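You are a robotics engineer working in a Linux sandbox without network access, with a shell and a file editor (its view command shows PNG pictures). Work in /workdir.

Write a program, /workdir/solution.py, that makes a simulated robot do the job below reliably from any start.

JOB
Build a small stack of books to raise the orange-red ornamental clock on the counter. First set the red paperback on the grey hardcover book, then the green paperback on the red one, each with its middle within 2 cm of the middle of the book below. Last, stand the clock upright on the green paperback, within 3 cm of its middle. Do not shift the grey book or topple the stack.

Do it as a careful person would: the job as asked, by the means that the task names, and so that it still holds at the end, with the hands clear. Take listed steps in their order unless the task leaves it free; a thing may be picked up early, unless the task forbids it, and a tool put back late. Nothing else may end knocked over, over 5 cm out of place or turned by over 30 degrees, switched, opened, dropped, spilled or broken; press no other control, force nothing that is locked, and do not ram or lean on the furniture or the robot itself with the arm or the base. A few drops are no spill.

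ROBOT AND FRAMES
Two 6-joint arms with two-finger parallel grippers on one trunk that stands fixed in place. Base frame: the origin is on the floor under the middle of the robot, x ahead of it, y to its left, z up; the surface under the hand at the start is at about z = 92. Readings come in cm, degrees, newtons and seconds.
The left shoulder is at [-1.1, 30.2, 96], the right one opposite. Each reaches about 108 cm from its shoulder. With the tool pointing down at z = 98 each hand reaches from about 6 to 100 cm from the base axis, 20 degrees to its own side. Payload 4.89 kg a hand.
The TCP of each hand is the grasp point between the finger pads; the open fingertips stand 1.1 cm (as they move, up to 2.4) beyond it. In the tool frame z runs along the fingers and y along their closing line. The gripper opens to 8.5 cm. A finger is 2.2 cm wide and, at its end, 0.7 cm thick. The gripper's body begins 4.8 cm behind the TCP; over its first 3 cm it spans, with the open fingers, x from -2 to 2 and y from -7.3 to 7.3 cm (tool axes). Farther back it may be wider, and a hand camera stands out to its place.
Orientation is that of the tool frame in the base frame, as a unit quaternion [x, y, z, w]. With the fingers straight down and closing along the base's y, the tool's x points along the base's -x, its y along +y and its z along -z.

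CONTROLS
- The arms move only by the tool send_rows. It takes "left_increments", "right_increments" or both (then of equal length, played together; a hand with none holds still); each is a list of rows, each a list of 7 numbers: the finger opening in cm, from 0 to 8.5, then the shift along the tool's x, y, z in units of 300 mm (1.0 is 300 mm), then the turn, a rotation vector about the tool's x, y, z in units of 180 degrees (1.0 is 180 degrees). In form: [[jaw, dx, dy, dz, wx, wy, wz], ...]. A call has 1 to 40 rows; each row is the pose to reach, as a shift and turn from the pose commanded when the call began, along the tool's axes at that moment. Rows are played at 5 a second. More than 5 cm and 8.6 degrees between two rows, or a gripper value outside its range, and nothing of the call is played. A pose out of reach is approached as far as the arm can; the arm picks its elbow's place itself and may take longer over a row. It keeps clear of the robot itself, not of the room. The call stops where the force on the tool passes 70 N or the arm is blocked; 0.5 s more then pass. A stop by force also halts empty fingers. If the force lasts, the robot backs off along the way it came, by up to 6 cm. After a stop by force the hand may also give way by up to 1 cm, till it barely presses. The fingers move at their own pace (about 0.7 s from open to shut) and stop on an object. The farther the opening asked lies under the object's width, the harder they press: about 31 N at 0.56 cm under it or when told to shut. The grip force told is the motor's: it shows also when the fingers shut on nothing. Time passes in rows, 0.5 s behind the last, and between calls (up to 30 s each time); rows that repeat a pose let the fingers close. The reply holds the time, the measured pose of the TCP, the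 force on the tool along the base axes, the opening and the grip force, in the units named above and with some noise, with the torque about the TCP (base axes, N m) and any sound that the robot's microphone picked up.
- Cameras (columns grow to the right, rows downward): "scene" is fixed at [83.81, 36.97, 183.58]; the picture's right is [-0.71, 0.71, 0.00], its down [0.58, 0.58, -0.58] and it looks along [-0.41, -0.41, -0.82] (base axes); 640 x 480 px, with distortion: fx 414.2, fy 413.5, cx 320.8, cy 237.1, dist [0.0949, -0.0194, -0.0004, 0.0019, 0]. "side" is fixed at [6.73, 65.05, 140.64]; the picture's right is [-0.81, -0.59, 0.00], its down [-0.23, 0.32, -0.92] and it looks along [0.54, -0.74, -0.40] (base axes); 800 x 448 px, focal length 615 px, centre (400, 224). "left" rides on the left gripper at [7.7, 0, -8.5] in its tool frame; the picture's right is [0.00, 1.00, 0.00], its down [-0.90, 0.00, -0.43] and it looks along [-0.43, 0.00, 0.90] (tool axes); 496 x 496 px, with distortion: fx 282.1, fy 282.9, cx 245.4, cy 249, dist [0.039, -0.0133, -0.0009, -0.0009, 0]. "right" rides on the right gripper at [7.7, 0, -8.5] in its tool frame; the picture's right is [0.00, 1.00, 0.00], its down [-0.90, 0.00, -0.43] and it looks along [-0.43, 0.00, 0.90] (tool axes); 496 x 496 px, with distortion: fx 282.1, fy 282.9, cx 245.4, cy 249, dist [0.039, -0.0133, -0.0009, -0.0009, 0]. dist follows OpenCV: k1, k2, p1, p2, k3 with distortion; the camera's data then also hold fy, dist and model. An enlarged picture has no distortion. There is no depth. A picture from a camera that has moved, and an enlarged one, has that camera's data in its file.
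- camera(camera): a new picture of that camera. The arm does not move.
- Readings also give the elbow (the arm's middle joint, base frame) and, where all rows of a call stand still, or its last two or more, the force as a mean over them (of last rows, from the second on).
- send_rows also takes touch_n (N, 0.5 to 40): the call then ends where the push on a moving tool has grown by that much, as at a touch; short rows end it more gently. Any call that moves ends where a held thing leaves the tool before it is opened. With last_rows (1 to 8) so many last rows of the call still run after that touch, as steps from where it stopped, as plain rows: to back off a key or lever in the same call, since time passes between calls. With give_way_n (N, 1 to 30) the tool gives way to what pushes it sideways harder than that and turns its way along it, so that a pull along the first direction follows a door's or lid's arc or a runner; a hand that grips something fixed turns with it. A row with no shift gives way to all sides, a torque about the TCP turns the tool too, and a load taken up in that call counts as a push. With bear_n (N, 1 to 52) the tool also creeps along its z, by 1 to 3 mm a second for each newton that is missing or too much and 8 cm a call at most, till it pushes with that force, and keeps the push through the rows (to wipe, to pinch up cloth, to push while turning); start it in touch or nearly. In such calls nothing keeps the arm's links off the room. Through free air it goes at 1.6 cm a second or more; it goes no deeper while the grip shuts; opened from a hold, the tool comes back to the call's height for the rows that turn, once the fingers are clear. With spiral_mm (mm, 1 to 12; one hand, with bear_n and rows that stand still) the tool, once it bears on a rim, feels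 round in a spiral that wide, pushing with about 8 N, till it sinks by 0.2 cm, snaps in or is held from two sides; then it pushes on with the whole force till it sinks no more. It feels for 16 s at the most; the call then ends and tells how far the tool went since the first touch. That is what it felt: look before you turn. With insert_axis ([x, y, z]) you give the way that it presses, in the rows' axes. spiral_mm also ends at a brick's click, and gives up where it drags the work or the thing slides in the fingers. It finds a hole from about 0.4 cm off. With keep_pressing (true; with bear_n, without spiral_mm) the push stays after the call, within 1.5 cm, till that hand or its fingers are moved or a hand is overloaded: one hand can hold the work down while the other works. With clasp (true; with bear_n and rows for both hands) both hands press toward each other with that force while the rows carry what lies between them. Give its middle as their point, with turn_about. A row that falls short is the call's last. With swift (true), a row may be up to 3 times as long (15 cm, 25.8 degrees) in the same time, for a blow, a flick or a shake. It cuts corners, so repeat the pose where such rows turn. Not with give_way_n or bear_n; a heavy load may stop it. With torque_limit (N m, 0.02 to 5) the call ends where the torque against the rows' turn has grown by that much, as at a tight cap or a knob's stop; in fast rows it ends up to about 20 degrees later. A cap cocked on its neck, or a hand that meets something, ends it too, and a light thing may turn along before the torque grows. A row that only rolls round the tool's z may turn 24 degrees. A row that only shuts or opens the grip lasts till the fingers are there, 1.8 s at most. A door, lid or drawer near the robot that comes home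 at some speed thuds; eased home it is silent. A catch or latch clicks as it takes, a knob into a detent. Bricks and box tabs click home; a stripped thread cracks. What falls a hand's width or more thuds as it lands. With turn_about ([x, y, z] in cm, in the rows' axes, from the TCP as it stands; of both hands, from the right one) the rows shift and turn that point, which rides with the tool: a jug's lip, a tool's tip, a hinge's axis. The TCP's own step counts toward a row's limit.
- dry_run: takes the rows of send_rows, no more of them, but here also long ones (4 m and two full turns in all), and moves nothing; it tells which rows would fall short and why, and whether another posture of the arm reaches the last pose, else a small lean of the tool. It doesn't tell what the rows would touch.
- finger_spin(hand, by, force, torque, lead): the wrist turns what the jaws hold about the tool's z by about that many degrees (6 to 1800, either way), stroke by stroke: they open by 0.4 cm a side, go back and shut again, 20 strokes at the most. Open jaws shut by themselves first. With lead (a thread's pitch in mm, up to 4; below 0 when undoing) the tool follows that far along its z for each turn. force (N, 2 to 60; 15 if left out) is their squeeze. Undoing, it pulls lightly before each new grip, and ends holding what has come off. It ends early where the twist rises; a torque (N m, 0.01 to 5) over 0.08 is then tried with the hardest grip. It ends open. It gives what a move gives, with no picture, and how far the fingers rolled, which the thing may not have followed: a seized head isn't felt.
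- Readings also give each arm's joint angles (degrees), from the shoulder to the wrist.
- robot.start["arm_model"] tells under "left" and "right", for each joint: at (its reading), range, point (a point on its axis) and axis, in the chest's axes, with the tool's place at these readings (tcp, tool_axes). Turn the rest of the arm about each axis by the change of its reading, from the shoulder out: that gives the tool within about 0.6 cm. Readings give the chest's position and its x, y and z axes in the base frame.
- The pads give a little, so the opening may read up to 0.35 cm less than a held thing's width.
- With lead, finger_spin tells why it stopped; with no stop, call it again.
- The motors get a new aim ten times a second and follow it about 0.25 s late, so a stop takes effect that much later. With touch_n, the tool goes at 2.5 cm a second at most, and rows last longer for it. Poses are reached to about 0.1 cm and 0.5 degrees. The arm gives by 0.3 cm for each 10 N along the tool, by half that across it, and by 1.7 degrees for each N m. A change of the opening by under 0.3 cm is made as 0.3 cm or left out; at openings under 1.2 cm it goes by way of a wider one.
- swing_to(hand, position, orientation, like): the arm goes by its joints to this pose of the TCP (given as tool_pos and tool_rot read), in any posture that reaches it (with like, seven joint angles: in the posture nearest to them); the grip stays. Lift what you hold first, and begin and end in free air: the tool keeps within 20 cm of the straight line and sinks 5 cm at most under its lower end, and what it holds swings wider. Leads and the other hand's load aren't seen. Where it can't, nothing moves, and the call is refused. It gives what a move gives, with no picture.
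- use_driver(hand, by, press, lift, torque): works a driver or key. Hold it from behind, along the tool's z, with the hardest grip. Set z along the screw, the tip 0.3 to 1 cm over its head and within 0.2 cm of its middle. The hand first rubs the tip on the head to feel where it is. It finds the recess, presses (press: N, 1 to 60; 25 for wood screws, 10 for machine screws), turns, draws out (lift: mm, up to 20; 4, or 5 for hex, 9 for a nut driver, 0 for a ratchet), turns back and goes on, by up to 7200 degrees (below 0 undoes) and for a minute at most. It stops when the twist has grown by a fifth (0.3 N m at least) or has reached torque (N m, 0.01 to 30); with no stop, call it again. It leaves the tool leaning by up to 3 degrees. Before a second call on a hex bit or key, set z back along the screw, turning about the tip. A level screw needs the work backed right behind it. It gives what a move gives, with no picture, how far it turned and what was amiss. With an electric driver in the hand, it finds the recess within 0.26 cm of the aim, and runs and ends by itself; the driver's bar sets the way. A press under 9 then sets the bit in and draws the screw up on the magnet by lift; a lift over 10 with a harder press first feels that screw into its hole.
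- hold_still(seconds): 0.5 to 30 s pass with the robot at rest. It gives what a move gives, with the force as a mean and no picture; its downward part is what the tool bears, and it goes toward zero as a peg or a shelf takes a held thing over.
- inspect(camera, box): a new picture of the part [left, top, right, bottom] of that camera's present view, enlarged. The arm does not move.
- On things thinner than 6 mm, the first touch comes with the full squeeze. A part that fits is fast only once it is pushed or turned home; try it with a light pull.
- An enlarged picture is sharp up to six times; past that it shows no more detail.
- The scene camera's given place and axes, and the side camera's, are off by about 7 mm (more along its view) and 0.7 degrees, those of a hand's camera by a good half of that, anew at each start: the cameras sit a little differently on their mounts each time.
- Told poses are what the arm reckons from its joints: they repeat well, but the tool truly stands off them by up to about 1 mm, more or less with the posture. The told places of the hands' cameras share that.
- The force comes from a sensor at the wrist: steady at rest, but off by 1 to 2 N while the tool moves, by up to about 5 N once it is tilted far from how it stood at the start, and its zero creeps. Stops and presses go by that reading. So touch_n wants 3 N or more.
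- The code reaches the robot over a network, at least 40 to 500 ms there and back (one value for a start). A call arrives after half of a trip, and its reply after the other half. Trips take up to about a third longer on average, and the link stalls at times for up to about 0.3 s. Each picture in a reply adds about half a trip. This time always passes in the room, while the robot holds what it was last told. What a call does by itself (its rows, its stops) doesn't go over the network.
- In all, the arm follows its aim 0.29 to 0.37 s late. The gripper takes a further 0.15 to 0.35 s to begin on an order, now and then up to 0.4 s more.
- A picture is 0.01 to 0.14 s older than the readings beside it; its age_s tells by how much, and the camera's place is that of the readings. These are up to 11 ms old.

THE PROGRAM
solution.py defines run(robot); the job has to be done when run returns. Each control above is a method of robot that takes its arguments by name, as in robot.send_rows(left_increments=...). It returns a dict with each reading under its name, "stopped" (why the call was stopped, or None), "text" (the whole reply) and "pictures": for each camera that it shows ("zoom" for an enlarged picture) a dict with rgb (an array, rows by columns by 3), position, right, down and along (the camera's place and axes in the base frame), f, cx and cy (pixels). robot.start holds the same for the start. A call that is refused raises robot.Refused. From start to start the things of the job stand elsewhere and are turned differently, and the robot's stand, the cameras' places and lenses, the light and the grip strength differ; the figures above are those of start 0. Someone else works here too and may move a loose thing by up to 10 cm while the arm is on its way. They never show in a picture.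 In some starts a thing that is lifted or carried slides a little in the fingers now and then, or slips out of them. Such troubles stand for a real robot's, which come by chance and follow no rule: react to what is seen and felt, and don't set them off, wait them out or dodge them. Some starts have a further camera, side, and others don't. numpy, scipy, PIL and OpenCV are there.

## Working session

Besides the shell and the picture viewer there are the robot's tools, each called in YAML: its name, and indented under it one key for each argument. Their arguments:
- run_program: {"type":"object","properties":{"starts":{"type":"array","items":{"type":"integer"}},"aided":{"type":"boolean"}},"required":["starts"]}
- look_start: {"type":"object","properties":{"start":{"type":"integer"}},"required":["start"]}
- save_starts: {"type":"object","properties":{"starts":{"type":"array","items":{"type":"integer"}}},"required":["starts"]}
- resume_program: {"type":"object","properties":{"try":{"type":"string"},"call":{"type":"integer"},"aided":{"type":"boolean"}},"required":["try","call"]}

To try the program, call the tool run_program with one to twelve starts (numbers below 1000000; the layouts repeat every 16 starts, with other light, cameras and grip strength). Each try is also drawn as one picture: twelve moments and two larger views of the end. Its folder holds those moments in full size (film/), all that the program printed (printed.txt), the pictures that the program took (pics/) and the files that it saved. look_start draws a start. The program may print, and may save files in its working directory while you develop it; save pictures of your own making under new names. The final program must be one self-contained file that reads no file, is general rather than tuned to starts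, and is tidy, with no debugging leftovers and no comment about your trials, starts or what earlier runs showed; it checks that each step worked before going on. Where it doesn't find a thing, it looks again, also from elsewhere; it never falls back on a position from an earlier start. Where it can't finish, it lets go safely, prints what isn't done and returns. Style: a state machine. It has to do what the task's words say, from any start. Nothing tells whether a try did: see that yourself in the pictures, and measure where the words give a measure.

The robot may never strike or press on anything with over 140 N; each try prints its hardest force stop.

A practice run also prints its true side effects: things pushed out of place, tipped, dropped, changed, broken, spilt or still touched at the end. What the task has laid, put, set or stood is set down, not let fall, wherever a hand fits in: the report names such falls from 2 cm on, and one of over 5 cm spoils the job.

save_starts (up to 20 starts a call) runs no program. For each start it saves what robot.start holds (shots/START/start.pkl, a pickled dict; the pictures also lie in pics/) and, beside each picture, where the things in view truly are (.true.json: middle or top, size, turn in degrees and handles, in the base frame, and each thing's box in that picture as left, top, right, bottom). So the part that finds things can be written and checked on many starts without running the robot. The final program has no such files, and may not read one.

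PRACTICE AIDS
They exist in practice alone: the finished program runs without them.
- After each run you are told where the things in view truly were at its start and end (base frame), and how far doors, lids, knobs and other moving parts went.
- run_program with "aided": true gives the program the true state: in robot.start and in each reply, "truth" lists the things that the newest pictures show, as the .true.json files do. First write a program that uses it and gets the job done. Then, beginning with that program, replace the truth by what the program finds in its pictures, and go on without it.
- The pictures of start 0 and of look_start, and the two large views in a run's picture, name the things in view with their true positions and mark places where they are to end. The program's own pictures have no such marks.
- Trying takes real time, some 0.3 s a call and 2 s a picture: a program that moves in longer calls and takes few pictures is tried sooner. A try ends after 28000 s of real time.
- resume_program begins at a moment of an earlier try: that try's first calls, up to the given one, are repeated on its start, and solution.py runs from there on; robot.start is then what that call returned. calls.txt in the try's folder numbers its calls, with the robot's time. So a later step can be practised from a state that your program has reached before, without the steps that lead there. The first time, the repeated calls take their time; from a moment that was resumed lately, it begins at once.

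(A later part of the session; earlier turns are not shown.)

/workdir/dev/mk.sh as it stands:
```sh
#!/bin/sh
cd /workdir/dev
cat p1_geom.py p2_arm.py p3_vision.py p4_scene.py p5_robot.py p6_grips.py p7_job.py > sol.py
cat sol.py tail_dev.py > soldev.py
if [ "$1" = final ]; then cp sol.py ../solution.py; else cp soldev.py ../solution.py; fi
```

```bash
cd /workdir/dev && cat p7_job.py tail_dev.py
```

```text
# ----------------------------------------------------------------------------------------- job

STEPS = (("red", "grey", 2.0), ("green", "red", 2.0), ("clock", "green", 3.0))
TITLES = {"red": "the red paperback", "green": "the green paperback",
          "grey": "the grey hardcover", "clock": "the clock"}
MOST_TRIES = 6


class State(enum.Enum):
    LOOK = enum.auto()
    FIND = enum.auto()
    CHOOSE = enum.auto()
    APPROACH = enum.auto()
    SLIDE = enum.auto()
    GRASP = enum.auto()
    CARRY = enum.auto()
    SET_DOWN = enum.auto()
    RELEASE = enum.auto()
    RECOVER = enum.auto()
    WITHDRAW = enum.auto()
    FINISH = enum.auto()


class Job:
    """The state machine: each state is the method of its name, which returns the next state."""

    def __init__(self, robot):
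        self.body, self.scene = Body(robot), Scene()
        self.room = Room(self.body, self.scene)
        self.first_seen = {}
        self.tries = dict.fromkeys(SHAPES, 0)
        self.setbacks = self.looks = 0
        self.lookouts = self._lookouts()
        self.step = self.name = self.below = self.grip = self.way_up = self.slide_goal = None
        self.holding = False

    def run(self):
        self._see(self.body.views(self.body.reading["pictures"]))
        state = State.CHOOSE
        while state:
            try:
                state = getattr(self, state.name.lower())()
            except (Setback, self.body.robot.Refused) as trouble:
                print(f"{state.name}: {trouble}")
                self.setbacks += 1
                state = State.RECOVER if self.setbacks < 12 else State.FINISH

    # States

    def look(self):
        self._see(self.body.look())
        return State.CHOOSE

    def find(self):
        """Take a hand's camera to the next place from which a missing thing may show."""
        for hand, target, offset in self.lookouts:
            if self._watch(hand, target, offset):
                return State.LOOK
        print("not found: " + ", ".join(TITLES[name] for name in self.scene.missing()))
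        return State.FINISH

    def choose(self):
        """Plan the first step that is not done, after clearing away what lies on its things."""
        if self.scene.missing():
            return State.FIND
        self.lookouts = self._lookouts()
        step = self._open_step()
        if not step:
            return State.FINISH
        name, below = step
        loads = [load for load in self.scene.loads(below) + self.scene.loads(name) if load != name]
        if loads:
            name, below = max(loads, key=lambda load: self.scene.frames[load][2, 3]), None
        if self.tries[name] >= MOST_TRIES:
            return State.FINISH
        self.step, self.name, self.below = step, name, below
        if not (self._plan_carry() or self._plan_slide()):
            raise Setback(f"no grip on {TITLES[name]} is in reach and clear")
        return State.APPROACH

    def approach(self):
        """Hover over the thing and see that all is still as it was planned for."""
        planned = self.scene.frames[self.name]
        for hand in HANDS:
            if hand not in self.grip.tools:
                self._watch_stack(hand)
        self._travel(self.grip.hover(planned), self.grip.opening)
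        self._see(self.body.look())
        self.looks += 1
        if not self.scene.missing() and near(planned, self.scene.frames[self.name]) and self._open_step() == self.step:
            return State.SLIDE if isinstance(self.grip, Press) else State.GRASP
        if self.looks > 4:
            raise Setback(f"{TITLES[self.name]} shows in a new place each time")
        return State.CHOOSE

    def slide(self):
        """Slide a book over the counter to where the hands can take it."""
        self._reach_in()
        start = self.scene.frames[self.name]
        self.scene.put(self.name, self.slide_goal)
        if not self.grip.slide(self.body, line([start, self.slide_goal], 0.5, 2)):
            raise Setback(f"sliding {TITLES[self.name]} was stopped")
        return State.WITHDRAW

    def grasp(self):
        self._reach_in()
        frame = self.scene.frames[self.name]
        self.holding = True
        self.grip.close(self.body, frame)
        if not self.grip.holds(self.body):
            raise Setback(f"the grip missed {TITLES[self.name]}")
        self.scene.put(self.name, self.grip.thing(self.body))
        return State.CARRY

    def carry(self):
        """Take the thing a stretch nearer to its goal, then see how it sits in the grip."""
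        _, path = self.room.carrying_way(self.name, self.grip, self._placing().above())
        if path is None:
            raise Setback(f"there is no clear way for {TITLES[self.name]}")
        self._take_along(path if len(path) < 24 else path[:len(path) // 2 + 2])
        self._see_held()
        if self.below and self._open_step() not in (self.step, None):
            self.below = None
            if not self._plan_placing([(0.0, self.grip)]):
                raise Setback(f"{TITLES[self.name]} cannot be taken back")
        return State.SET_DOWN if near(self.scene.frames[self.name], self._placing().above()) else State.CARRY

    def set_down(self):
        """Lower the thing until it touches, and see that it is in its place before letting go."""
        placing, height = self._placing(), self.grip.SAG + 1.2
        self._take_along([self.scene.frames[self.name], moved(placing.above(), -0.5 * UP),
                          moved(placing.landing, height * UP)])
        if not self._lower(height + 1.6):
            raise Setback(f"{TITLES[self.name]} did not touch down where it should")
        self._see_held()
        placed = near(self.scene.frames[self.name], self._placing().landing)
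        return State.RELEASE if placed or not self.grip.holds(self.body) else State.CARRY

    def release(self):
        placing = self._placing()
        self.holding, self.looks = False, 0
        rest = self.scene.frames[self.name] @ np.linalg.inv(placing.landing) @ placing.goal
        self.scene.put(self.name, squared(self.name, rest, self._support()[1]))
        if placing.release(self.body):
            raise Setback(f"a hand was stopped while it let go of {TITLES[self.name]}")
        return State.WITHDRAW

    def recover(self):
        """Let go of what is still held, and see how things stand before the arms move away."""
        self.looks = 0
        self._let_go()
        self._see(self.body.look())
        return State.WITHDRAW

    def withdraw(self):
        self._lift_hands()
        for hand in HANDS + HANDS[:1]:
            self._watch_stack(hand)
        return State.LOOK

    def finish(self):
        """Leave the hands empty and clear, and tell what is not done."""
        try:
            if self.holding:
                self._let_go()
        except self.body.robot.Refused as refusal:
            print(f"the hands could not withdraw: {refusal}")
        for name, below, allowed in STEPS:
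            offset = self.scene.offset(name, below)
            if offset <= allowed:
                print(f"done: {TITLES[name]} is on {TITLES[below]}, {offset:.1f} cm from its middle")
            else:
                print(f"not done: {TITLES[name]} is not on the middle of {TITLES[below]}")

    # Looking

    def _see(self, views):
        held = self.name if self.holding else None
        if held:
            self.scene.check_held(held, self.grip.thing(self.body), self.grip, views)
            self.grip.note(self.body, self.scene.frames[held])
        self.scene.update(views, held)
        for name, frame in self.scene.frames.items():
            self.first_seen.setdefault(name, frame)

    def _see_held(self):
        self._see(self.body.look())
        self.looks += 1
        if self.looks > 12 or (self.below and self.below not in self.scene.frames):
            raise Setback(f"the place for {TITLES[self.name]} does not show steadily")

    def _lookouts(self):
        for name, hand in itertools.product(self.scene.missing(), HANDS):
            if name in self.scene.last:
                yield hand, self.scene.last[name][:3, 3], np.array([-12, 20 * self.body.arms[hand].side, 35])
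        for ahead, aside in ((55, 10), (55, 45), (55, 85), (75, 15), (45, 110)):
            for hand, side in (("right", -1), ("left", 1)):
                yield hand, np.array([ahead, side * aside, COUNTER]), np.array([-20, side * (30 - aside) / 3, 42])

    def _watch(self, hand, target, offset):
        """Point a hand's camera at a target; tells whether it got there."""
        goal = self.room.lookout(hand, target, offset)
        if goal is not None and apart(self.body.tool(hand), goal)[0] < 6:
            return True
        way = None if goal is None else self.room.free_way(hand, goal, OPEN)
        if way is None:
            return False
        self.body.jaws[hand] = OPEN
        if self.body.play({hand: way}):
            raise Setback(f"the {hand} hand was stopped on its way")
        return True

    def _watch_stack(self, hand):
        if "grey" in self.scene.frames:
            target = self.scene.frames["grey"][:3, 3] + 6 * UP
            side = self.body.arms[hand].side
            any(self._watch(hand, target, np.array([-4, side * aside, high])) for aside, high in ((30, 24), (28, 34)))

    # Planning

    def _open_step(self):
        """The first step that is not done; the thing that was handled last has to be well within its bounds."""
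        for name, below, allowed in STEPS:
            fresh = name == self.name and self.tries[name] < MOST_TRIES - 2
            if self.scene.offset(name, below) > allowed * (0.65 if fresh else 0.85):
                return name, below
        return None

    def _support(self):
        """The pose and the height of what the thing is to be set on: a book, or the counter where it first was."""
        if not self.below:
            return pose(self.first_seen[self.name][:3, 3], np.eye(3)), COUNTER
        under = self.scene.frames[self.below]
        return under, SHAPES[self.below].top(under)

    def _placing(self, grip=None, way_up=None):
        goal = goal_pose(self.name, *self._support(), *(way_up or self.way_up))
        return placing(self.name, grip or self.grip, goal)

    def _usable(self, grips, frame):
        """The grips that the hands can get into with the thing at frame, with their costs, cheapest first."""
        usable = []
        for grip in grips:
            hover = grip.hover(frame)
            cost = grip.cost + self.room.strain(lines(hover, grip.ready(frame), 2.5), grip.opening, [self.name])
            if cost < math.inf:
                usable.append((cost + 0.03 * self.room.swing({hand: self.body.tool(hand) for hand in hover}, hover), grip))
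        return sorted(usable, key=lambda option: option[0])

    def _plan_carry(self):
        frame = self.scene.frames[self.name]
        grips = itertools.chain(pinches(self.name, frame), clasps(self.name, frame))
        return self._plan_placing(self._usable(grips, frame)[:16])

    def _plan_placing(self, grips):
        """Choose the grip and the way up at the goal that suit the arms best; tells whether there are any."""
        name, frame = self.name, self.scene.frames[self.name]
        spins, flips = ((0, 24, -24, 47, -47), (1,)) if name == "clock" else ((0, 30, -30, 90), (1, -1))
        length = self._support()[0][:3, 0]
        options = []
        for (cost, grip), way_up in itertools.product(grips, itertools.product((length, -length), spins, flips)):
            placing = self._placing(grip, way_up)
            options.append((cost + (name != "clock") * 120 * abs(sin(way_up[1]))
                            + 0.15 * apart(frame, placing.landing)[1]
                            + 0.1 * self.room.swing(grip.at(frame), grip.at(placing.landing))
                            + self.room.strain(placing.tool_paths(), placing.opening, [name, self.below]),
                            grip, way_up))
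        for cost, grip, way_up in sorted(options, key=lambda option: option[0])[:15]:
            above = self._placing(grip, way_up).above()
            if cost < math.inf and self.room.carrying_way(name, grip, above, alone=True)[1] is not None:
                self.grip, self.way_up = grip, way_up
                return True
        return False

    def _plan_slide(self):
        """Choose a slide toward the place where a book first was, after which it can be clasped."""
        name, frame = self.name, self.scene.frames[self.name]
        if name == "clock" or not lies_flat(frame) or SHAPES[name].bottom(frame) > COUNTER + 1:
            return False
        home = level(self.first_seen[name][:3, 3] - frame[:3, 3])
        shifts = [home] + [turn(UP, heading) @ AHEAD * far for far in (5, 9, 13) for heading in range(0, 360, 30)]
        length = self.scene.frames["grey"][:3, 0]
        askew = math.degrees(math.atan(np.cross(frame[:3, 0], length)[2] / (frame[:3, 0] @ length or 1e-9)))
        for shift in sorted(shifts, key=lambda shift: np.linalg.norm(shift - home))[:20]:
            for spin in (askew, 0):
                goal = moved(turned(frame, turn(UP, spin), frame[:3, 3]), shift)
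                poses = self.room.sliding_way(name, goal)
                if poses is None or apart(frame, goal)[0] < 2 or not self._usable(clasps(name, goal), goal):
                    continue
                for _, grip in self._usable(presses(name, frame), frame):
                    if self.room.strain(grip.at(poses), OPEN, [name]) < math.inf:
                        self.grip, self.slide_goal = grip, goal
                        return True
        return False

    # Moving

    def _travel(self, goals, opening):
        """Bring empty hands to their goals one after the other, in an order that is clear."""
        goals = dict(goals)
        while goals:
            ways = ((hand, self.room.free_way(hand, goal, opening)) for hand, goal in goals.items())
            hand, way = next(((hand, way) for hand, way in ways if way is not None), (None, None))
            if hand is None:
                raise Setback("there is no clear way for the hands")
            self.body.jaws[hand] = opening
            if self.body.play({hand: way}) or self.body.shortfall({hand: goals.pop(hand)}) > 1.5:
                raise Setback(f"the {hand} hand did not get to its place")

    def _reach_in(self):
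        """Go from hovering down to the thing, feeling for anything in the way."""
        frame = self.scene.frames[self.name]
        self.tries[self.name] += 1
        self.looks = 0
        self.body.move(self.grip.hover(frame))
        ready = self.grip.ready(frame)
        self.body.move(ready, 0.5, touch_n=5)
        if self.body.shortfall(ready) > 0.8:
            raise Setback(f"the fingers met something on their way to {TITLES[self.name]}")

    def _take_along(self, waypoints):
        path = line(waypoints, self.grip.STEP, self.grip.SWING)
        for first in range(0, len(path), self.grip.ROWS):
            stopped = self.grip.play(self.body, path[first:first + self.grip.ROWS])
            self.scene.put(self.name, self.grip.thing(self.body))
            if not self.grip.holds(self.body):
                raise Setback(f"{TITLES[self.name]} left the grip")
            if stopped:
                raise Setback(f"carrying {TITLES[self.name]} was stopped: {stopped}")

    def _lower(self, depth):
        """Lower the held thing by up to depth; tells whether it touched down."""
        frame = self.grip.thing(self.body)
        stopped = self.grip.play(self.body, line([frame, moved(frame, -depth * UP)], 0.2), touch_n=4)
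        self.scene.put(self.name, self.grip.thing(self.body))
        return bool(stopped)

    def _let_go(self):
        """Set down what is still held on whatever is under it, and draw the hands up."""
        if self.holding and self.grip.holds(self.body):
            self._lower(SHAPES[self.name].bottom(self.grip.thing(self.body)) - COUNTER + 1.5)
        if self.holding:
            self.holding = False
            self.grip.open(self.body)
        self._lift_hands()

    def _lift_hands(self):
        """Draw hands that are close to something up and back, as far as their reach allows."""
        for hand in HANDS:
            tool, arm = self.body.tool(hand), self.body.arms[hand]
            if self.room.gaps({hand: self.body.joints(hand)[None]}, OPEN, alone=True)[0] < 4:
                ways = (unit(UP - tool[:3, 2]), -tool[:3, 2], unit(UP + unit(level(arm.base - tool[:3, 3]))))
                goals = [moved(tool, far * way) for far in (7, 4) for way in ways]
                self.body.move({hand: next((goal for goal in goals if arm.follow(goal) is not None), goals[0])}, 1.0)


def run(robot):
    Job(robot).run()


import time as _time
_LOG = []
def _log(*a):
    open('log.txt', 'a').write(' '.join(map(str, a)) + '\n')
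_print = print
def print(*a):
    _log(*a); _print(*a)
_TRUTH = {}
def _truth(r):
    t = r.get('truth') or []
    for x in t:
        if 'size' in x:
            n = {(3.4,11):'red',(3.2,16):'grey',(3.0,11):'green',(12.6,4.8):'clock'}.get(tuple(x['size'][:2]))
            if n: _TRUTH[n] = x
class _Spy:
    def __init__(s, robot):
        s._r = robot; s.start = robot.start; s.Refused = robot.Refused; s.n = 0; _TRUTH.clear(); _truth(robot.start)
    def __getattr__(s, k):
        f = getattr(s._r, k)
        def g(**a):
            r = f(**a); s.n += 1; _truth(r)
            if k != 'camera':
                hs = [h for h in HANDS if h + '_increments' in a]
                ex = [l for l in r['text'].split('\n') if l and not l.startswith(('left_', 'right_', 'left joints', 'right joints', 't:', 'chest', 'stopped'))]
                _log(f"  #{s.n} t{r['t']} rows {len(a[hs[0] + '_increments']) if hs else ''}", *(f"{h[0]}{r[h + '_tool_pos']} F{r[h + '_force']} w{r[h + '_grip_width']}" for h in hs), (r['stopped'] or '')[:110], ex or '')
            return r
        return g
_FITS = {}
_fit0 = Fit.__init__
def _fit(s, name, *a, **k):
    _fit0(s, name, *a, **k); _FITS[id(s.frame)] = s
Fit.__init__ = _fit
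_acc0 = Scene._accept
_ACC = {}
def _acc(s, name, fit):
    _ACC[name] = fit; _acc0(s, name, fit)
Scene._accept = _acc
_see0 = Job._see
def _see(s, views):
    import pickle, copy
    s._k = getattr(s, '_k', -1) + 1
    pickle.dump(dict(frames=dict(s.scene.frames), doubts=dict(s.scene.doubts), held=s.name if s.holding else None, truth=dict(_TRUTH),
        grip=s.grip and (type(s.grip).__name__, dict(s.grip.tools), s.grip.across), thing=s.grip.thing(s.body) if s.holding else None,
        balls=[np.concatenate(p) for p in zip(*map(s.body.balls, HANDS))]), open(f'see{s._k}.pkl', 'wb'))
    t0 = _time.process_time(); _FITS.clear(); _ACC.clear(); _see0(s, views); out = []
    for n in SHAPES:
        F = s.scene.frames.get(n)
        if F is None: out.append(f'{n} MISSING best {max([f.quality for f in _FITS.values() if f.shape is SHAPES[n]], default=0):.2f}'); continue
        f = _ACC.get(n) or _FITS.get(id(F)); q = f'q{f.quality:.2f}/{f.seen:.0f} d{f.doubt:.2f}' if f else 'kept(%s)' % ','.join(f'{f.quality:.2f}/{f.seen:.0f}' for f in _FITS.values() if f.shape is SHAPES[n])
        e = ' e(%.1f %.1f %.1f)' % tuple(F[:3, 3] - _TRUTH[n]['centre']) if n in _TRUTH else ''
        out.append('%s (%.1f %.1f %.1f) s%.0f %s%s' % (n, *F[:3, 3], slant(F), q, e))
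    _log(f'  see{s._k} #{s.body.robot.n} {_time.process_time() - t0:.1f}s', ' | '.join(out))
    if s.holding: _log('     in hand', *(np.round(t[:3, 3], 1) for t in s.grip.tools.values()), *(np.round(t[:3, 2], 2) for t in s.grip.tools.values()))
Job._see = _see
def _wrap(n):
    f = getattr(Job, n)
    def g(s):
        t0 = _time.process_time(); _log(n.upper(), s.name); r = f(s)
        if n == 'choose' and r == State.APPROACH:
            _log('   plan %.1fs' % (_time.process_time() - t0), s.name, s.below, type(s.grip).__name__, list(s.grip.tools), 'cost', s.grip.cost, s.way_up and s.way_up[1:], *(np.round(t[:3, 2], 2) for t in s.grip.at(s.scene.frames[s.name]).values()))
        return r
    setattr(Job, n, g)
for _s in State: _wrap(_s.name.lower())
def run(robot):
    Job(_Spy(robot)).run()
```

```bash
cd /workdir/dev && ./mk.sh && cat short.py lay.py && ls ../runs | tail -20
```

```text
import sys,re
# compact view of a log: only states, plans and things that are off
def short(run,n=60,skip=0):
    out=[]
    for l in open(f'/workdir/runs/{run}/log.txt'):
        l=l.rstrip()
        if l.startswith('  #'):
            if 'stopped' in l and 'as much as was asked' not in l or "['" in l: out.append(l[:260])
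            continue
        if l.startswith('  see'):
            head,rest=re.match(r'  (see\d+ #\d+) \S+ (.*)',l).groups(); bad=[]
            for p in rest.split(' | '):
                e=re.search(r' e\((.*?)\)',p); s=re.search(r' s(\d+) ',p)
                if 'MISSING' in p or (e and max(abs(float(x)) for x in e.group(1).split())>0.95) : bad.append(p)
            if bad: out.append(f'  {head} '+' | '.join(bad))
        elif l.startswith('   plan'): out.append(l[:110])
        elif l.startswith('     in hand'): out[-1]+=' '+l.strip()[8:].split('] [')[0]+']'
        elif re.match(r'[A-Z_]+ \w+$',l):
            w=l.split()[0][:5].lower()
            if out and out[-1].startswith('>'): out[-1]+=' '+w
            else: out.append('> '+w)
        else: out.append(l)
    print('==',run); print('\n'.join(out[skip:skip+n]))
if __name__=='__main__':
    for r in sys.argv[2:]: short(r,int(sys.argv[1]))
import re,sys
for run in sys.argv[1:]:
    L=open(f'/workdir/runs/{run}/log.txt').read().split('\n'); out=[]
    for i,l in enumerate(L):
        if l.startswith('RELEASE'):
            name=l.split()[1]; j=next((j for j in range(i,len(L)) if L[j].startswith('  see')),None)
            k=max(j for j in range(i) if L[j].startswith('  see'))
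            def tr(l,n):
                m=re.search(n+r' \((.*?)\) s(\d+) .*?e\((.*?)\)',l); return [a-b for a,b in zip(map(float,m.group(1).split()),map(float,m.group(3).split()))] if m else None
            b={'red':'grey','green':'red','clock':'green'}[name]; a,c,p=tr(L[j],name),tr(L[j],b),tr(L[k],name)
            if a and c: out.append('%s %.1f %.1f (before %.1f %.1f %.1f)'%(name,a[0]-c[0],a[1]-c[1],p[0]-c[0],p[1]-c[1],p[2]-c[2]))
    print(run,' | '.join(out[:3]))
017_start11
017_start12
017_start13
017_start14
017_start15
017_start4
017_start8
017_start9
018_start12
018_start13
018_start16
018_start17
018_start18
018_start19
018_start20
018_start21
018_start23
018_start24
018_start25
018_start26
```

run_program:
  starts: [12,13,16,18,19,20,23,24,25,26]
  aided: true

```text
start 12: the program ran to its end; ended at 326 s after 146 calls; force stops 0; side effects: none; picture: runs/019_start12/film.png
truly, at the start (base frame, cm): paperback middle [47.0, -34.5, 100.7], turned 0.0 degrees; book middle [48.8, 6.0, 93.6], turned -180.0 degrees; paperback middle [58.7, 28.0, 93.5], turned 178.0 degrees; ceramic clock middle [78.9, -14.2, 101.3], turned -108.0 degrees
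truly, at the end (base frame, cm): paperback middle [48.8, 6.1, 96.9], turned -23.0 degrees; book middle [48.8, 6.0, 93.6], turned -104.0 degrees; paperback middle [49.0, 6.2, 100.1], turned 83.0 degrees; ceramic clock middle [48.7, 6.1, 110.9], turned -133.0 degrees; detergent drawer middle [31.6, 17.6, 78.8], slid to 0.0 (shut 0.0, open 15.0); wash temperature dial middle [25.6, -12.1, 81.9], turned to -60.0 degrees (shut -60.0, open 60.0)
truly, parts that move: detergent drawer slides from 0 (shut) to 150 (open) mm: 0 at the start, 0 to 0 on the way, 0 at the end; wash program dial turns from 0 (shut) to 260 (open) degrees: 0 at the start, 0 to 0 on the way, 0 at the end; wash temperature dial turns from -60 (shut) to 60 (open) degrees: -60 at the start, -60 to -60 on the way, -60 at the end; washer start button slides from 0 (shut) to 3 (open) mm: -0 at the start, -0 to -0 on the way, -0 at the end; washer power button slides from 0 (shut) to 3 (open) mm: -0 at the start, -0 to -0 on the way, -0 at the end; tester plus contact arm turns from 0 (shut) to 100 (open) degrees: 100 at the start, 100 to 100 on the way, 100 at the end; washer delay button slides from 0 (shut) to 3 (open) mm: -0 at the start, -0 to -0 on the way, -0 at the end; galley faucet lever turns from 0 (shut) to 45 (open) degrees: 0 at the start, 0 to 0 on the way, 0 at the end
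CARRY: the clock left the grip
done: the red paperback is on the grey hardcover, 0.3 cm from its middle
done: the green paperback is on the red paperback, 0.1 cm from its middle
done: the clock is on the green paperback, 0.3 cm from its middle

start 13: the program ran to its end; ended at 197 s after 101 calls; force stops 0; side effects: none; picture: runs/019_start13/film.png
truly, at the start (base frame, cm): paperback middle [44.0, -28.9, 100.7], turned 0.0 degrees; book middle [48.8, 1.0, 93.6], turned -180.0 degrees; paperback middle [58.7, 23.0, 93.5], turned 178.0 degrees; ceramic clock middle [66.9, -14.0, 101.3], turned -108.0 degrees
truly, at the end (base frame, cm): paperback middle [48.6, 0.8, 96.9], turned -43.0 degrees; book middle [48.8, 1.0, 93.6], turned 96.0 degrees; paperback middle [48.9, 0.9, 100.1], turned 122.0 degrees; ceramic clock middle [49.0, 0.5, 110.9], turned -133.0 degrees; wash temperature dial middle [25.6, -17.1, 81.9], turned to -60.0 degrees (shut -60.0, open 60.0); detergent drawer middle [31.6, 12.6, 78.8], slid to 0.0 (shut 0.0, open 15.0)
truly, parts that move: detergent drawer slides from 0 (shut) to 150 (open) mm: 0 at the start, 0 to 0 on the way, 0 at the end; wash temperature dial turns from -60 (shut) to 60 (open) degrees: -60 at the start, -60 to -60 on the way, -60 at the end; wash program dial turns from 0 (shut) to 260 (open) degrees: 0 at the start, 0 to 0 on the way, 0 at the end; washer start button slides from 0 (shut) to 3 (open) mm: -0 at the start, -0 to -0 on the way, -0 at the end; washer power button slides from 0 (shut) to 3 (open) mm: -0 at the start, -0 to -0 on the way, -0 at the end; washer delay button slides from 0 (shut) to 3 (open) mm: -0 at the start, -0 to -0 on the way, -0 at the end; washer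 extra rinse button slides from 0 (shut) to 3 (open) mm: -0 at the start, -0 to -0 on the way, -0 at the end; washer soak button slides from 0 (shut) to 3 (open) mm: -0 at the start, -0 to -0 on the way, -0 at the end
done: the red paperback is on the grey hardcover, 0.2 cm from its middle
done: the green paperback is on the red paperback, 0.5 cm from its middle
done: the clock is on the green paperback, 0.2 cm from its middle

start 16: the program ran to its end; ended at 203 s after 101 calls; force stops 0; side effects: none; picture: runs/019_start16/film.png
truly, at the start (base frame, cm): paperback middle [54.1, -36.5, 100.7], turned 0.0 degrees; book middle [48.8, 1.0, 93.6], turned -180.0 degrees; paperback middle [58.7, 23.0, 93.5], turned 178.0 degrees; ceramic clock middle [73.0, -18.9, 101.3], turned -108.0 degrees
truly, at the end (base frame, cm): paperback middle [49.2, 1.1, 96.9], turned -54.0 degrees; book middle [48.8, 1.0, 93.6], turned 179.0 degrees; paperback middle [49.2, 1.1, 100.1], turned 120.0 degrees; ceramic clock middle [49.4, 0.9, 110.9], turned -133.0 degrees; detergent drawer middle [31.6, 12.6, 78.8], slid to 0.0 (shut 0.0, open 15.0)
truly, parts that move: detergent drawer slides from 0 (shut) to 150 (open) mm: 0 at the start, 0 to 0 on the way, 0 at the end; tester plus contact arm turns from 0 (shut) to 100 (open) degrees: 100 at the start, 100 to 100 on the way, 100 at the end; galley faucet lever turns from 0 (shut) to 45 (open) degrees: 0 at the start, 0 to 0 on the way, 0 at the end; galley light switch turns from -6 (shut) to 6 (open) degrees: 6 at the start, 6 to 6 on the way, 6 at the end
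done: the red paperback is on the grey hardcover, 0.6 cm from its middle
done: the green paperback is on the red paperback, 0.0 cm from its middle
done: the clock is on the green paperback, 0.4 cm from its middle

start 18: the program ran to its end; ended at 226 s after 97 calls; force stops 0; side effects: none; picture: runs/019_start18/film.png
truly, at the start (base frame, cm): paperback middle [56.2, -29.5, 100.7], turned 0.0 degrees; book middle [48.8, -4.0, 93.6], turned -180.0 degrees; paperback middle [58.7, 18.0, 93.5], turned 178.0 degrees; ceramic clock middle [65.1, -24.6, 101.3], turned -108.0 degrees; detergent drawer middle [31.6, 7.6, 78.8], slid to 0.0 (shut 0.0, open 15.0)
truly, at the end (base frame, cm): paperback middle [49.0, -4.1, 96.9], turned 49.0 degrees; book middle [48.7, -4.0, 93.6], turned 171.0 degrees; paperback middle [49.5, -4.1, 100.1], turned 31.0 degrees; ceramic clock middle [49.1, -3.9, 110.9], turned -131.0 degrees; wash temperature dial middle [25.6, -22.1, 81.9], turned to -60.0 degrees (shut -60.0, open 60.0); wash program dial middle [25.4, -35.0, 79.7], turned to 0.0 degrees (shut 0.0, open 260.0)
truly, parts that move: detergent drawer slides from 0 (shut) to 150 (open) mm: 0 at the start, 0 to 0 on the way, 0 at the end; wash temperature dial turns from -60 (shut) to 60 (open) degrees: -60 at the start, -60 to -60 on the way, -60 at the end; wash program dial turns from 0 (shut) to 260 (open) degrees: 0 at the start, 0 to 0 on the way, 0 at the end; galley faucet lever turns from 0 (shut) to 45 (open) degrees: 0 at the start, 0 to 0 on the way, 0 at the end; galley light switch turns from -6 (shut) to 6 (open) degrees: 6 at the start, 6 to 6 on the way, 6 at the end
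done: the red paperback is on the grey hardcover, 1.0 cm from its middle
done: the green paperback is on the red paperback, 0.5 cm from its middle
done: the clock is on the green paperback, 0.6 cm from its middle

start 19: the program ran to its end; ended at 201 s after 101 calls; force stops 0; side effects: none; picture: runs/019_start19/film.png
truly, at the start (base frame, cm): paperback middle [55.6, -37.9, 100.7], turned 0.0 degrees; book middle [48.8, -4.0, 93.6], turned -180.0 degrees; paperback middle [58.7, 18.0, 93.5], turned 178.0 degrees; ceramic clock middle [86.2, -14.2, 101.3], turned -108.0 degrees
truly, at the end (base frame, cm): paperback middle [48.2, -4.0, 96.9], turned -54.0 degrees; book middle [48.8, -4.0, 93.6], turned 44.0 degrees; paperback middle [48.1, -4.0, 100.1], turned 123.0 degrees; ceramic clock middle [48.8, -4.4, 110.9], turned -132.0 degrees
truly, parts that move: detergent drawer slides from 0 (shut) to 150 (open) mm: 0 at the start, 0 to 0 on the way, 0 at the end; galley faucet lever turns from 0 (shut) to 45 (open) degrees: 0 at the start, 0 to 0 on the way, 0 at the end; galley light switch turns from -6 (shut) to 6 (open) degrees: 6 at the start, 6 to 6 on the way, 6 at the end
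done: the red paperback is on the grey hardcover, 0.5 cm from its middle
done: the green paperback is on the red paperback, 0.3 cm from its middle
done: the clock is on the green paperback, 0.4 cm from its middle

start 20: the program ran to its end; ended at 209 s after 100 calls; force stops 0; side effects: none; picture: runs/019_start20/film.png
truly, at the start (base frame, cm): paperback middle [44.8, -20.0, 100.7], turned 0.0 degrees; book middle [63.8, 6.0, 93.6], turned -180.0 degrees; paperback middle [73.7, 28.0, 93.5], turned 178.0 degrees; ceramic clock middle [92.2, -30.4, 101.3], turned -108.0 degrees
truly, at the end (base frame, cm): paperback middle [63.6, 6.0, 96.9], turned 79.0 degrees; book middle [63.8, 6.0, 93.6], turned -92.0 degrees; paperback middle [63.9, 6.7, 100.1], turned -100.0 degrees; ceramic clock middle [63.9, 6.7, 110.9], turned -132.0 degrees; detergent drawer middle [46.6, 17.6, 78.8], slid to 0.0 (shut 0.0, open 15.0)
truly, parts that move: detergent drawer slides from 0 (shut) to 150 (open) mm: 0 at the start, 0 to 0 on the way, 0 at the end; wash temperature dial turns from -60 (shut) to 60 (open) degrees: -60 at the start, -60 to -60 on the way, -60 at the end; wash program dial turns from 0 (shut) to 260 (open) degrees: 0 at the start, 0 to 0 on the way, 0 at the end; washer start button slides from 0 (shut) to 3 (open) mm: -0 at the start, -0 to -0 on the way, -0 at the end; washer power button slides from 0 (shut) to 3 (open) mm: -0 at the start, -0 to -0 on the way, -0 at the end; washer delay button slides from 0 (shut) to 3 (open) mm: -0 at the start, -0 to -0 on the way, -0 at the end; washer extra rinse button slides from 0 (shut) to 3 (open) mm: -0 at the start, -0 to -0 on the way, -0 at the end; washer soak button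 slides from 0 (shut) to 3 (open) mm: -0 at the start, -0 to -0 on the way, -0 at the end
done: the red paperback is on the grey hardcover, 0.3 cm from its middle
done: the green paperback is on the red paperback, 0.9 cm from its middle
done: the clock is on the green paperback, 0.2 cm from its middle

start 23: the program ran to its end; ended at 217 s after 97 calls; force stops 0; side effects: none; picture: runs/019_start23/film.png
truly, at the start (base frame, cm): paperback middle [37.2, -39.0, 100.7], turned 0.0 degrees; book middle [48.8, -4.0, 93.6], turned -180.0 degrees; paperback middle [58.7, 18.0, 93.5], turned 178.0 degrees; ceramic clock middle [59.2, -28.6, 101.3], turned -108.0 degrees
truly, at the end (base frame, cm): paperback middle [48.7, -4.2, 96.9], turned -119.0 degrees; book middle [48.8, -4.0, 93.6], turned 71.0 degrees; paperback middle [48.4, -4.4, 100.1], turned 60.0 degrees; ceramic clock middle [48.3, -4.5, 110.9], turned -135.0 degrees; wash temperature dial middle [25.6, -22.1, 81.9], turned to -60.0 degrees (shut -60.0, open 60.0); detergent drawer middle [31.6, 7.6, 78.8], slid to 0.0 (shut 0.0, open 15.0)
truly, parts that move: detergent drawer slides from 0 (shut) to 150 (open) mm: 0 at the start, 0 to 0 on the way, 0 at the end; wash program dial turns from 0 (shut) to 260 (open) degrees: 0 at the start, 0 to 0 on the way, 0 at the end; wash temperature dial turns from -60 (shut) to 60 (open) degrees: -60 at the start, -60 to -60 on the way, -60 at the end; washer start button slides from 0 (shut) to 3 (open) mm: -0 at the start, -0 to -0 on the way, -0 at the end; washer power button slides from 0 (shut) to 3 (open) mm: -0 at the start, -0 to -0 on the way, -0 at the end; washer delay button slides from 0 (shut) to 3 (open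) mm: -0 at the start, -0 to -0 on the way, -0 at the end; washer extra rinse button slides from 0 (shut) to 3 (open) mm: -0 at the start, -0 to -0 on the way, -0 at the end; washer soak button slides from 0 (shut) to 3 (open) mm: -0 at the start, -0 to -0 on the way, -0 at the end
done: the red paperback is on the grey hardcover, 0.7 cm from its middle
done: the green paperback is on the red paperback, 0.2 cm from its middle
done: the clock is on the green paperback, 0.2 cm from its middle

start 24: the program ran to its end; ended at 203 s after 101 calls; force stops 0; side effects: none; picture: runs/019_start24/film.png
truly, at the start (base frame, cm): paperback middle [36.8, -40.4, 100.7], turned 0.0 degrees; book middle [48.8, 1.0, 93.6], turned -180.0 degrees; paperback middle [58.7, 23.0, 93.5], turned 178.0 degrees; ceramic clock middle [82.7, -24.2, 101.3], turned -108.0 degrees
truly, at the end (base frame, cm): paperback middle [49.2, 0.8, 96.9], turned 95.0 degrees; book middle [48.8, 1.0, 93.6], turned 150.0 degrees; paperback middle [49.2, 1.0, 100.1], turned 107.0 degrees; ceramic clock middle [49.2, 0.9, 110.9], turned -132.0 degrees; wash temperature dial middle [25.6, -17.1, 81.9], turned to -60.0 degrees (shut -60.0, open 60.0); detergent drawer middle [31.6, 12.6, 78.8], slid to 0.0 (shut 0.0, open 15.0)
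truly, parts that move: detergent drawer slides from 0 (shut) to 150 (open) mm: 0 at the start, 0 to 0 on the way, 0 at the end; wash program dial turns from 0 (shut) to 260 (open) degrees: 0 at the start, 0 to 0 on the way, 0 at the end; wash temperature dial turns from -60 (shut) to 60 (open) degrees: -60 at the start, -60 to -60 on the way, -60 at the end; washer extra rinse button slides from 0 (shut) to 3 (open) mm: -0 at the start, -0 to -0 on the way, -0 at the end; washer delay button slides from 0 (shut) to 3 (open) mm: -0 at the start, -0 to -0 on the way, -0 at the end; washer power button slides from 0 (shut) to 3 (open) mm: -0 at the start, -0 to -0 on the way, -0 at the end; washer start button slides from 0 (shut) to 3 (open) mm: -0 at the start, -0 to -0 on the way, -0 at the end; galley faucet lever turns from 0 (shut) to 45 (open) degrees: 0 at the start, 0 to 0 on the way, 0 at the end
done: the red paperback is on the grey hardcover, 0.5 cm from its middle
done: the green paperback is on the red paperback, 0.2 cm from its middle
done: the clock is on the green paperback, 0.3 cm from its middle

start 25: the program ran to its end; ended at 469 s after 204 calls; force stops 0; side effects: none; picture: runs/019_start25/film.png
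truly, at the start (base frame, cm): paperback middle [45.1, -37.2, 100.7], turned 0.0 degrees; book middle [48.8, 6.0, 93.6], turned -180.0 degrees; paperback middle [58.7, 28.0, 93.5], turned 178.0 degrees; ceramic clock middle [70.9, -27.6, 101.3], turned -108.0 degrees
truly, at the end (base frame, cm): paperback middle [48.7, 6.4, 96.9], turned -98.0 degrees; book middle [48.8, 6.0, 93.6], turned -14.0 degrees; paperback middle [48.5, 6.0, 100.1], turned 83.0 degrees; ceramic clock middle [48.5, 5.8, 110.9], turned -133.0 degrees; detergent drawer middle [31.6, 17.6, 78.8], slid to 0.0 (shut 0.0, open 15.0)
truly, parts that move: detergent drawer slides from 0 (shut) to 150 (open) mm: 0 at the start, 0 to 0 on the way, 0 at the end; wash program dial turns from 0 (shut) to 260 (open) degrees: 0 at the start, 0 to 0 on the way, 0 at the end; tester plus contact arm turns from 0 (shut) to 100 (open) degrees: 100 at the start, 100 to 100 on the way, 100 at the end; wash temperature dial turns from -60 (shut) to 60 (open) degrees: -60 at the start, -60 to -60 on the way, -60 at the end; washer extra rinse button slides from 0 (shut) to 3 (open) mm: -0 at the start, -0 to -0 on the way, -0 at the end; washer delay button slides from 0 (shut) to 3 (open) mm: -0 at the start, -0 to -0 on the way, -0 at the end; washer power button slides from 0 (shut) to 3 (open) mm: -0 at the start, -0 to -0 on the way, -0 at the end; galley faucet lever turns from 0 (shut) to 45 (open) degrees: 0 at the start, 0 to 0 on the way, 0 at the end
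done: the red paperback is on the grey hardcover, 0.4 cm from its middle
done: the green paperback is on the red paperback, 0.4 cm from its middle
done: the clock is on the green paperback, 0.3 cm from its middle

start 26: the program ran to its end; ended at 223 s after 101 calls; force stops 0; side effects: none; picture: runs/019_start26/film.png
truly, at the start (base frame, cm): paperback middle [56.5, -34.1, 100.7], turned 0.0 degrees; book middle [48.8, 1.0, 93.6], turned -180.0 degrees; paperback middle [58.7, 23.0, 93.5], turned 178.0 degrees; ceramic clock middle [76.6, -37.7, 101.3], turned -108.0 degrees
truly, at the end (base frame, cm): paperback middle [48.7, 0.9, 96.9], turned 84.0 degrees; book middle [48.8, 1.0, 93.6], turned -89.0 degrees; paperback middle [48.6, 1.2, 100.1], turned -101.0 degrees; ceramic clock middle [48.9, 1.2, 110.9], turned -132.0 degrees
truly, parts that move: detergent drawer slides from 0 (shut) to 150 (open) mm: 0 at the start, 0 to 0 on the way, 0 at the end; galley faucet lever turns from 0 (shut) to 45 (open) degrees: 0 at the start, 0 to 0 on the way, 0 at the end; galley light switch turns from -6 (shut) to 6 (open) degrees: 6 at the start, 6 to 6 on the way, 6 at the end; tester plus contact arm turns from 0 (shut) to 100 (open) degrees: 100 at the start, 100 to 100 on the way, 100 at the end
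done: the red paperback is on the grey hardcover, 0.8 cm from its middle
done: the green paperback is on the red paperback, 0.6 cm from its middle
done: the clock is on the green paperback, 0.4 cm from its middle
```

```bash
cd /workdir/dev && python3 short.py 80 019_start12 019_start25 && python3 lay.py 019_start12 019_start13 019_start16 019_start18 019_start19 019_start20 019_start23 019_start24 019_start25 019_start26
```

```text
== 019_start12
> choos
   plan 1.1s red grey Pinch ['right'] cost 0.0 (0, -1) [ 0. -0. -1.]
> appro grasp carry [7.7 3.7 0.1] carry [7.8 3.9 0.1] set_d [7.8 3.9 0.1] relea withd look choos
   plan 0.5s red grey Clasp ['left', 'right'] cost 3.200002716190426 (0, -1) [ 0.   -0.5  -0.87] [-0.    0.5  
> appro grasp carry [-0.1  6.9 -0.4] set_d [-0.1  7.  -0.3] relea withd look choos
   plan 0.4s green red Clasp ['left', 'right'] cost 4.000219831690474 (0, 1) [ 0.   -0.5  -0.87] [-0.    0.34 
> appro grasp carry [0.3 7.  0.5] set_d [0.4 7.  0.4] relea withd look choos
   plan 0.3s clock green Pinch ['right'] cost 0.0 (47, 1) [ 0.  0. -1.]
> appro grasp carry
  #109 t243.8 rows 19 r[64.5, -4.39, 114.94] F[-0.4, -0.1, 0.1] w2.55 stopped in row 17 (right hand): the held thing left the tool; the commanded pose is now the measured one
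CARRY: the clock left the grip
> recov withd look choos
   plan 0.6s clock green Pinch ['right'] cost 0.0 (47, 1) [-0. -0. -1.]
> appro grasp carry [ 4.9 -0.1 -0. ] set_d [ 4.8 -0.1 -0.1] relea withd look choos finis
done: the red paperback is on the grey hardcover, 0.3 cm from its middle
done: the green paperback is on the red paperback, 0.1 cm from its middle
done: the clock is on the green paperback, 0.3 cm from its middle
== 019_start25
  see0 #0 grey (48.9 7.0 93.6) s0 q0.74/503 d0.69 e(0.1 1.0 -0.0)
> choos
   plan 0.9s red grey Pinch ['right'] cost 0.0 (0, -1) [-0. -0. -1.]
> appro grasp carry [ 5.2  0.1 -0. ] carry [ 5.3  0.1 -0. ] set_d [ 5.2  0.1 -0.1] relea withd look choos
   plan 0.4s green red Clasp ['left', 'right'] cost 4.000900538304207 (0, 1) [ 0.01 -0.5  -0.87] [-0.    0.34 
> appro grasp carry
  see7 #57 red (49.7 5.7 96.9) s0 q0.86/61 d2.41 e(4.6 -0.7 -0.0) [0.2 6.9 0.9]
> set_d
  see8 #63 red (49.7 5.7 96.9) s0 q0.83/33 d3.18 e(4.6 -0.7 -0.0) [0.1 6.9 1.1]
> relea withd look choos
   plan 0.5s green None Clasp ['left', 'right'] cost 3.200211780272449 (0, 1) [ 0.   -0.5  -0.87] [-0.    0.5 
> appro grasp carry [-0.2  6.9  0.9] set_d [-0.3  6.9  1. ] relea withd look choos
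   plan 0.5s red grey Clasp ['left', 'right'] cost 3.2019017900906483 (0, -1) [-0.01 -0.5  -0.87] [ 0.01  0.5 
> appro grasp carry [ 0.1  7.  -0.3] set_d [ 0.1  7.  -0.4] relea withd look choos
   plan 0.5s green red Clasp ['left', 'right'] cost 4.000193975216563 (0, 1) [ 0.   -0.5  -0.87] [-0.    0.34 
> appro grasp carry [0.1 6.9 0.9] set_d [-0.   6.9  1.1] relea withd look choos
   plan 0.3s clock green Pinch ['right'] cost 0.0 (47, 1) [-0.  0. -1.]
> appro grasp carry [5. 0. 0.] carry [5. 0. 0.] set_d [ 5. -0. -0.] relea withd look choos finis
done: the red paperback is on the grey hardcover, 0.4 cm from its middle
done: the green paperback is on the red paperback, 0.4 cm from its middle
done: the clock is on the green paperback, 0.3 cm from its middle
019_start12 red -2.6 1.8 (before 1.7 -0.4 7.9) | red 0.0 0.1 (before 0.0 0.1 3.3) | green 0.2 0.1 (before 0.2 0.1 3.2)
019_start13 red -0.2 -0.2 (before 1.1 -0.3 8.0) | green 0.3 0.1 (before 0.2 0.1 3.2) | clock 0.1 -0.4 (before 0.1 -0.7 10.9)
019_start16 red 0.4 0.1 (before 1.7 0.1 8.0) | green 0.0 -0.0 (before 0.0 0.0 3.2) | clock 0.2 -0.2 (before 0.2 -0.2 10.8)
019_start18 red 0.2 -0.1 (before 1.5 -0.1 8.0) | green 0.5 -0.0 (before 0.5 -0.0 3.2) | clock -0.4 0.2 (before -0.3 0.1 10.9)
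019_start19 red -0.6 0.0 (before 1.5 0.0 7.9) | green 0.0 0.0 (before -0.1 0.0 3.2) | clock 0.7 -0.4 (before 0.7 -0.5 10.9)
019_start20 red -0.2 0.0 (before 1.6 -0.1 8.0) | green 0.3 0.7 (before 0.3 0.7 3.3) | clock 0.0 -0.0 (before 0.1 -0.2 10.9)
019_start23 red -0.1 -0.2 (before 2.1 -0.3 8.0) | green -0.3 -0.2 (before -0.3 -0.2 3.3) | clock -0.1 -0.1 (before 0.0 -0.2 10.8)
019_start24 red 0.4 -0.2 (before 1.4 -0.2 8.0) | green 0.0 0.2 (before 0.0 0.2 3.2) | clock -0.0 -0.1 (before -0.1 -0.4 11.0)
019_start25 red 0.8 -0.1 (before 2.0 -0.1 8.0) | green 4.5 -0.8 (before 4.5 -0.8 3.2) | green 14.1 21.6 (before 14.1 21.6 -3.4)
019_start26 red -0.1 -0.1 (before 1.3 -0.1 8.0) | green -0.1 0.3 (before -0.1 0.3 3.3) | clock 0.3 0.0 (before 0.3 -0.2 10.9)
```

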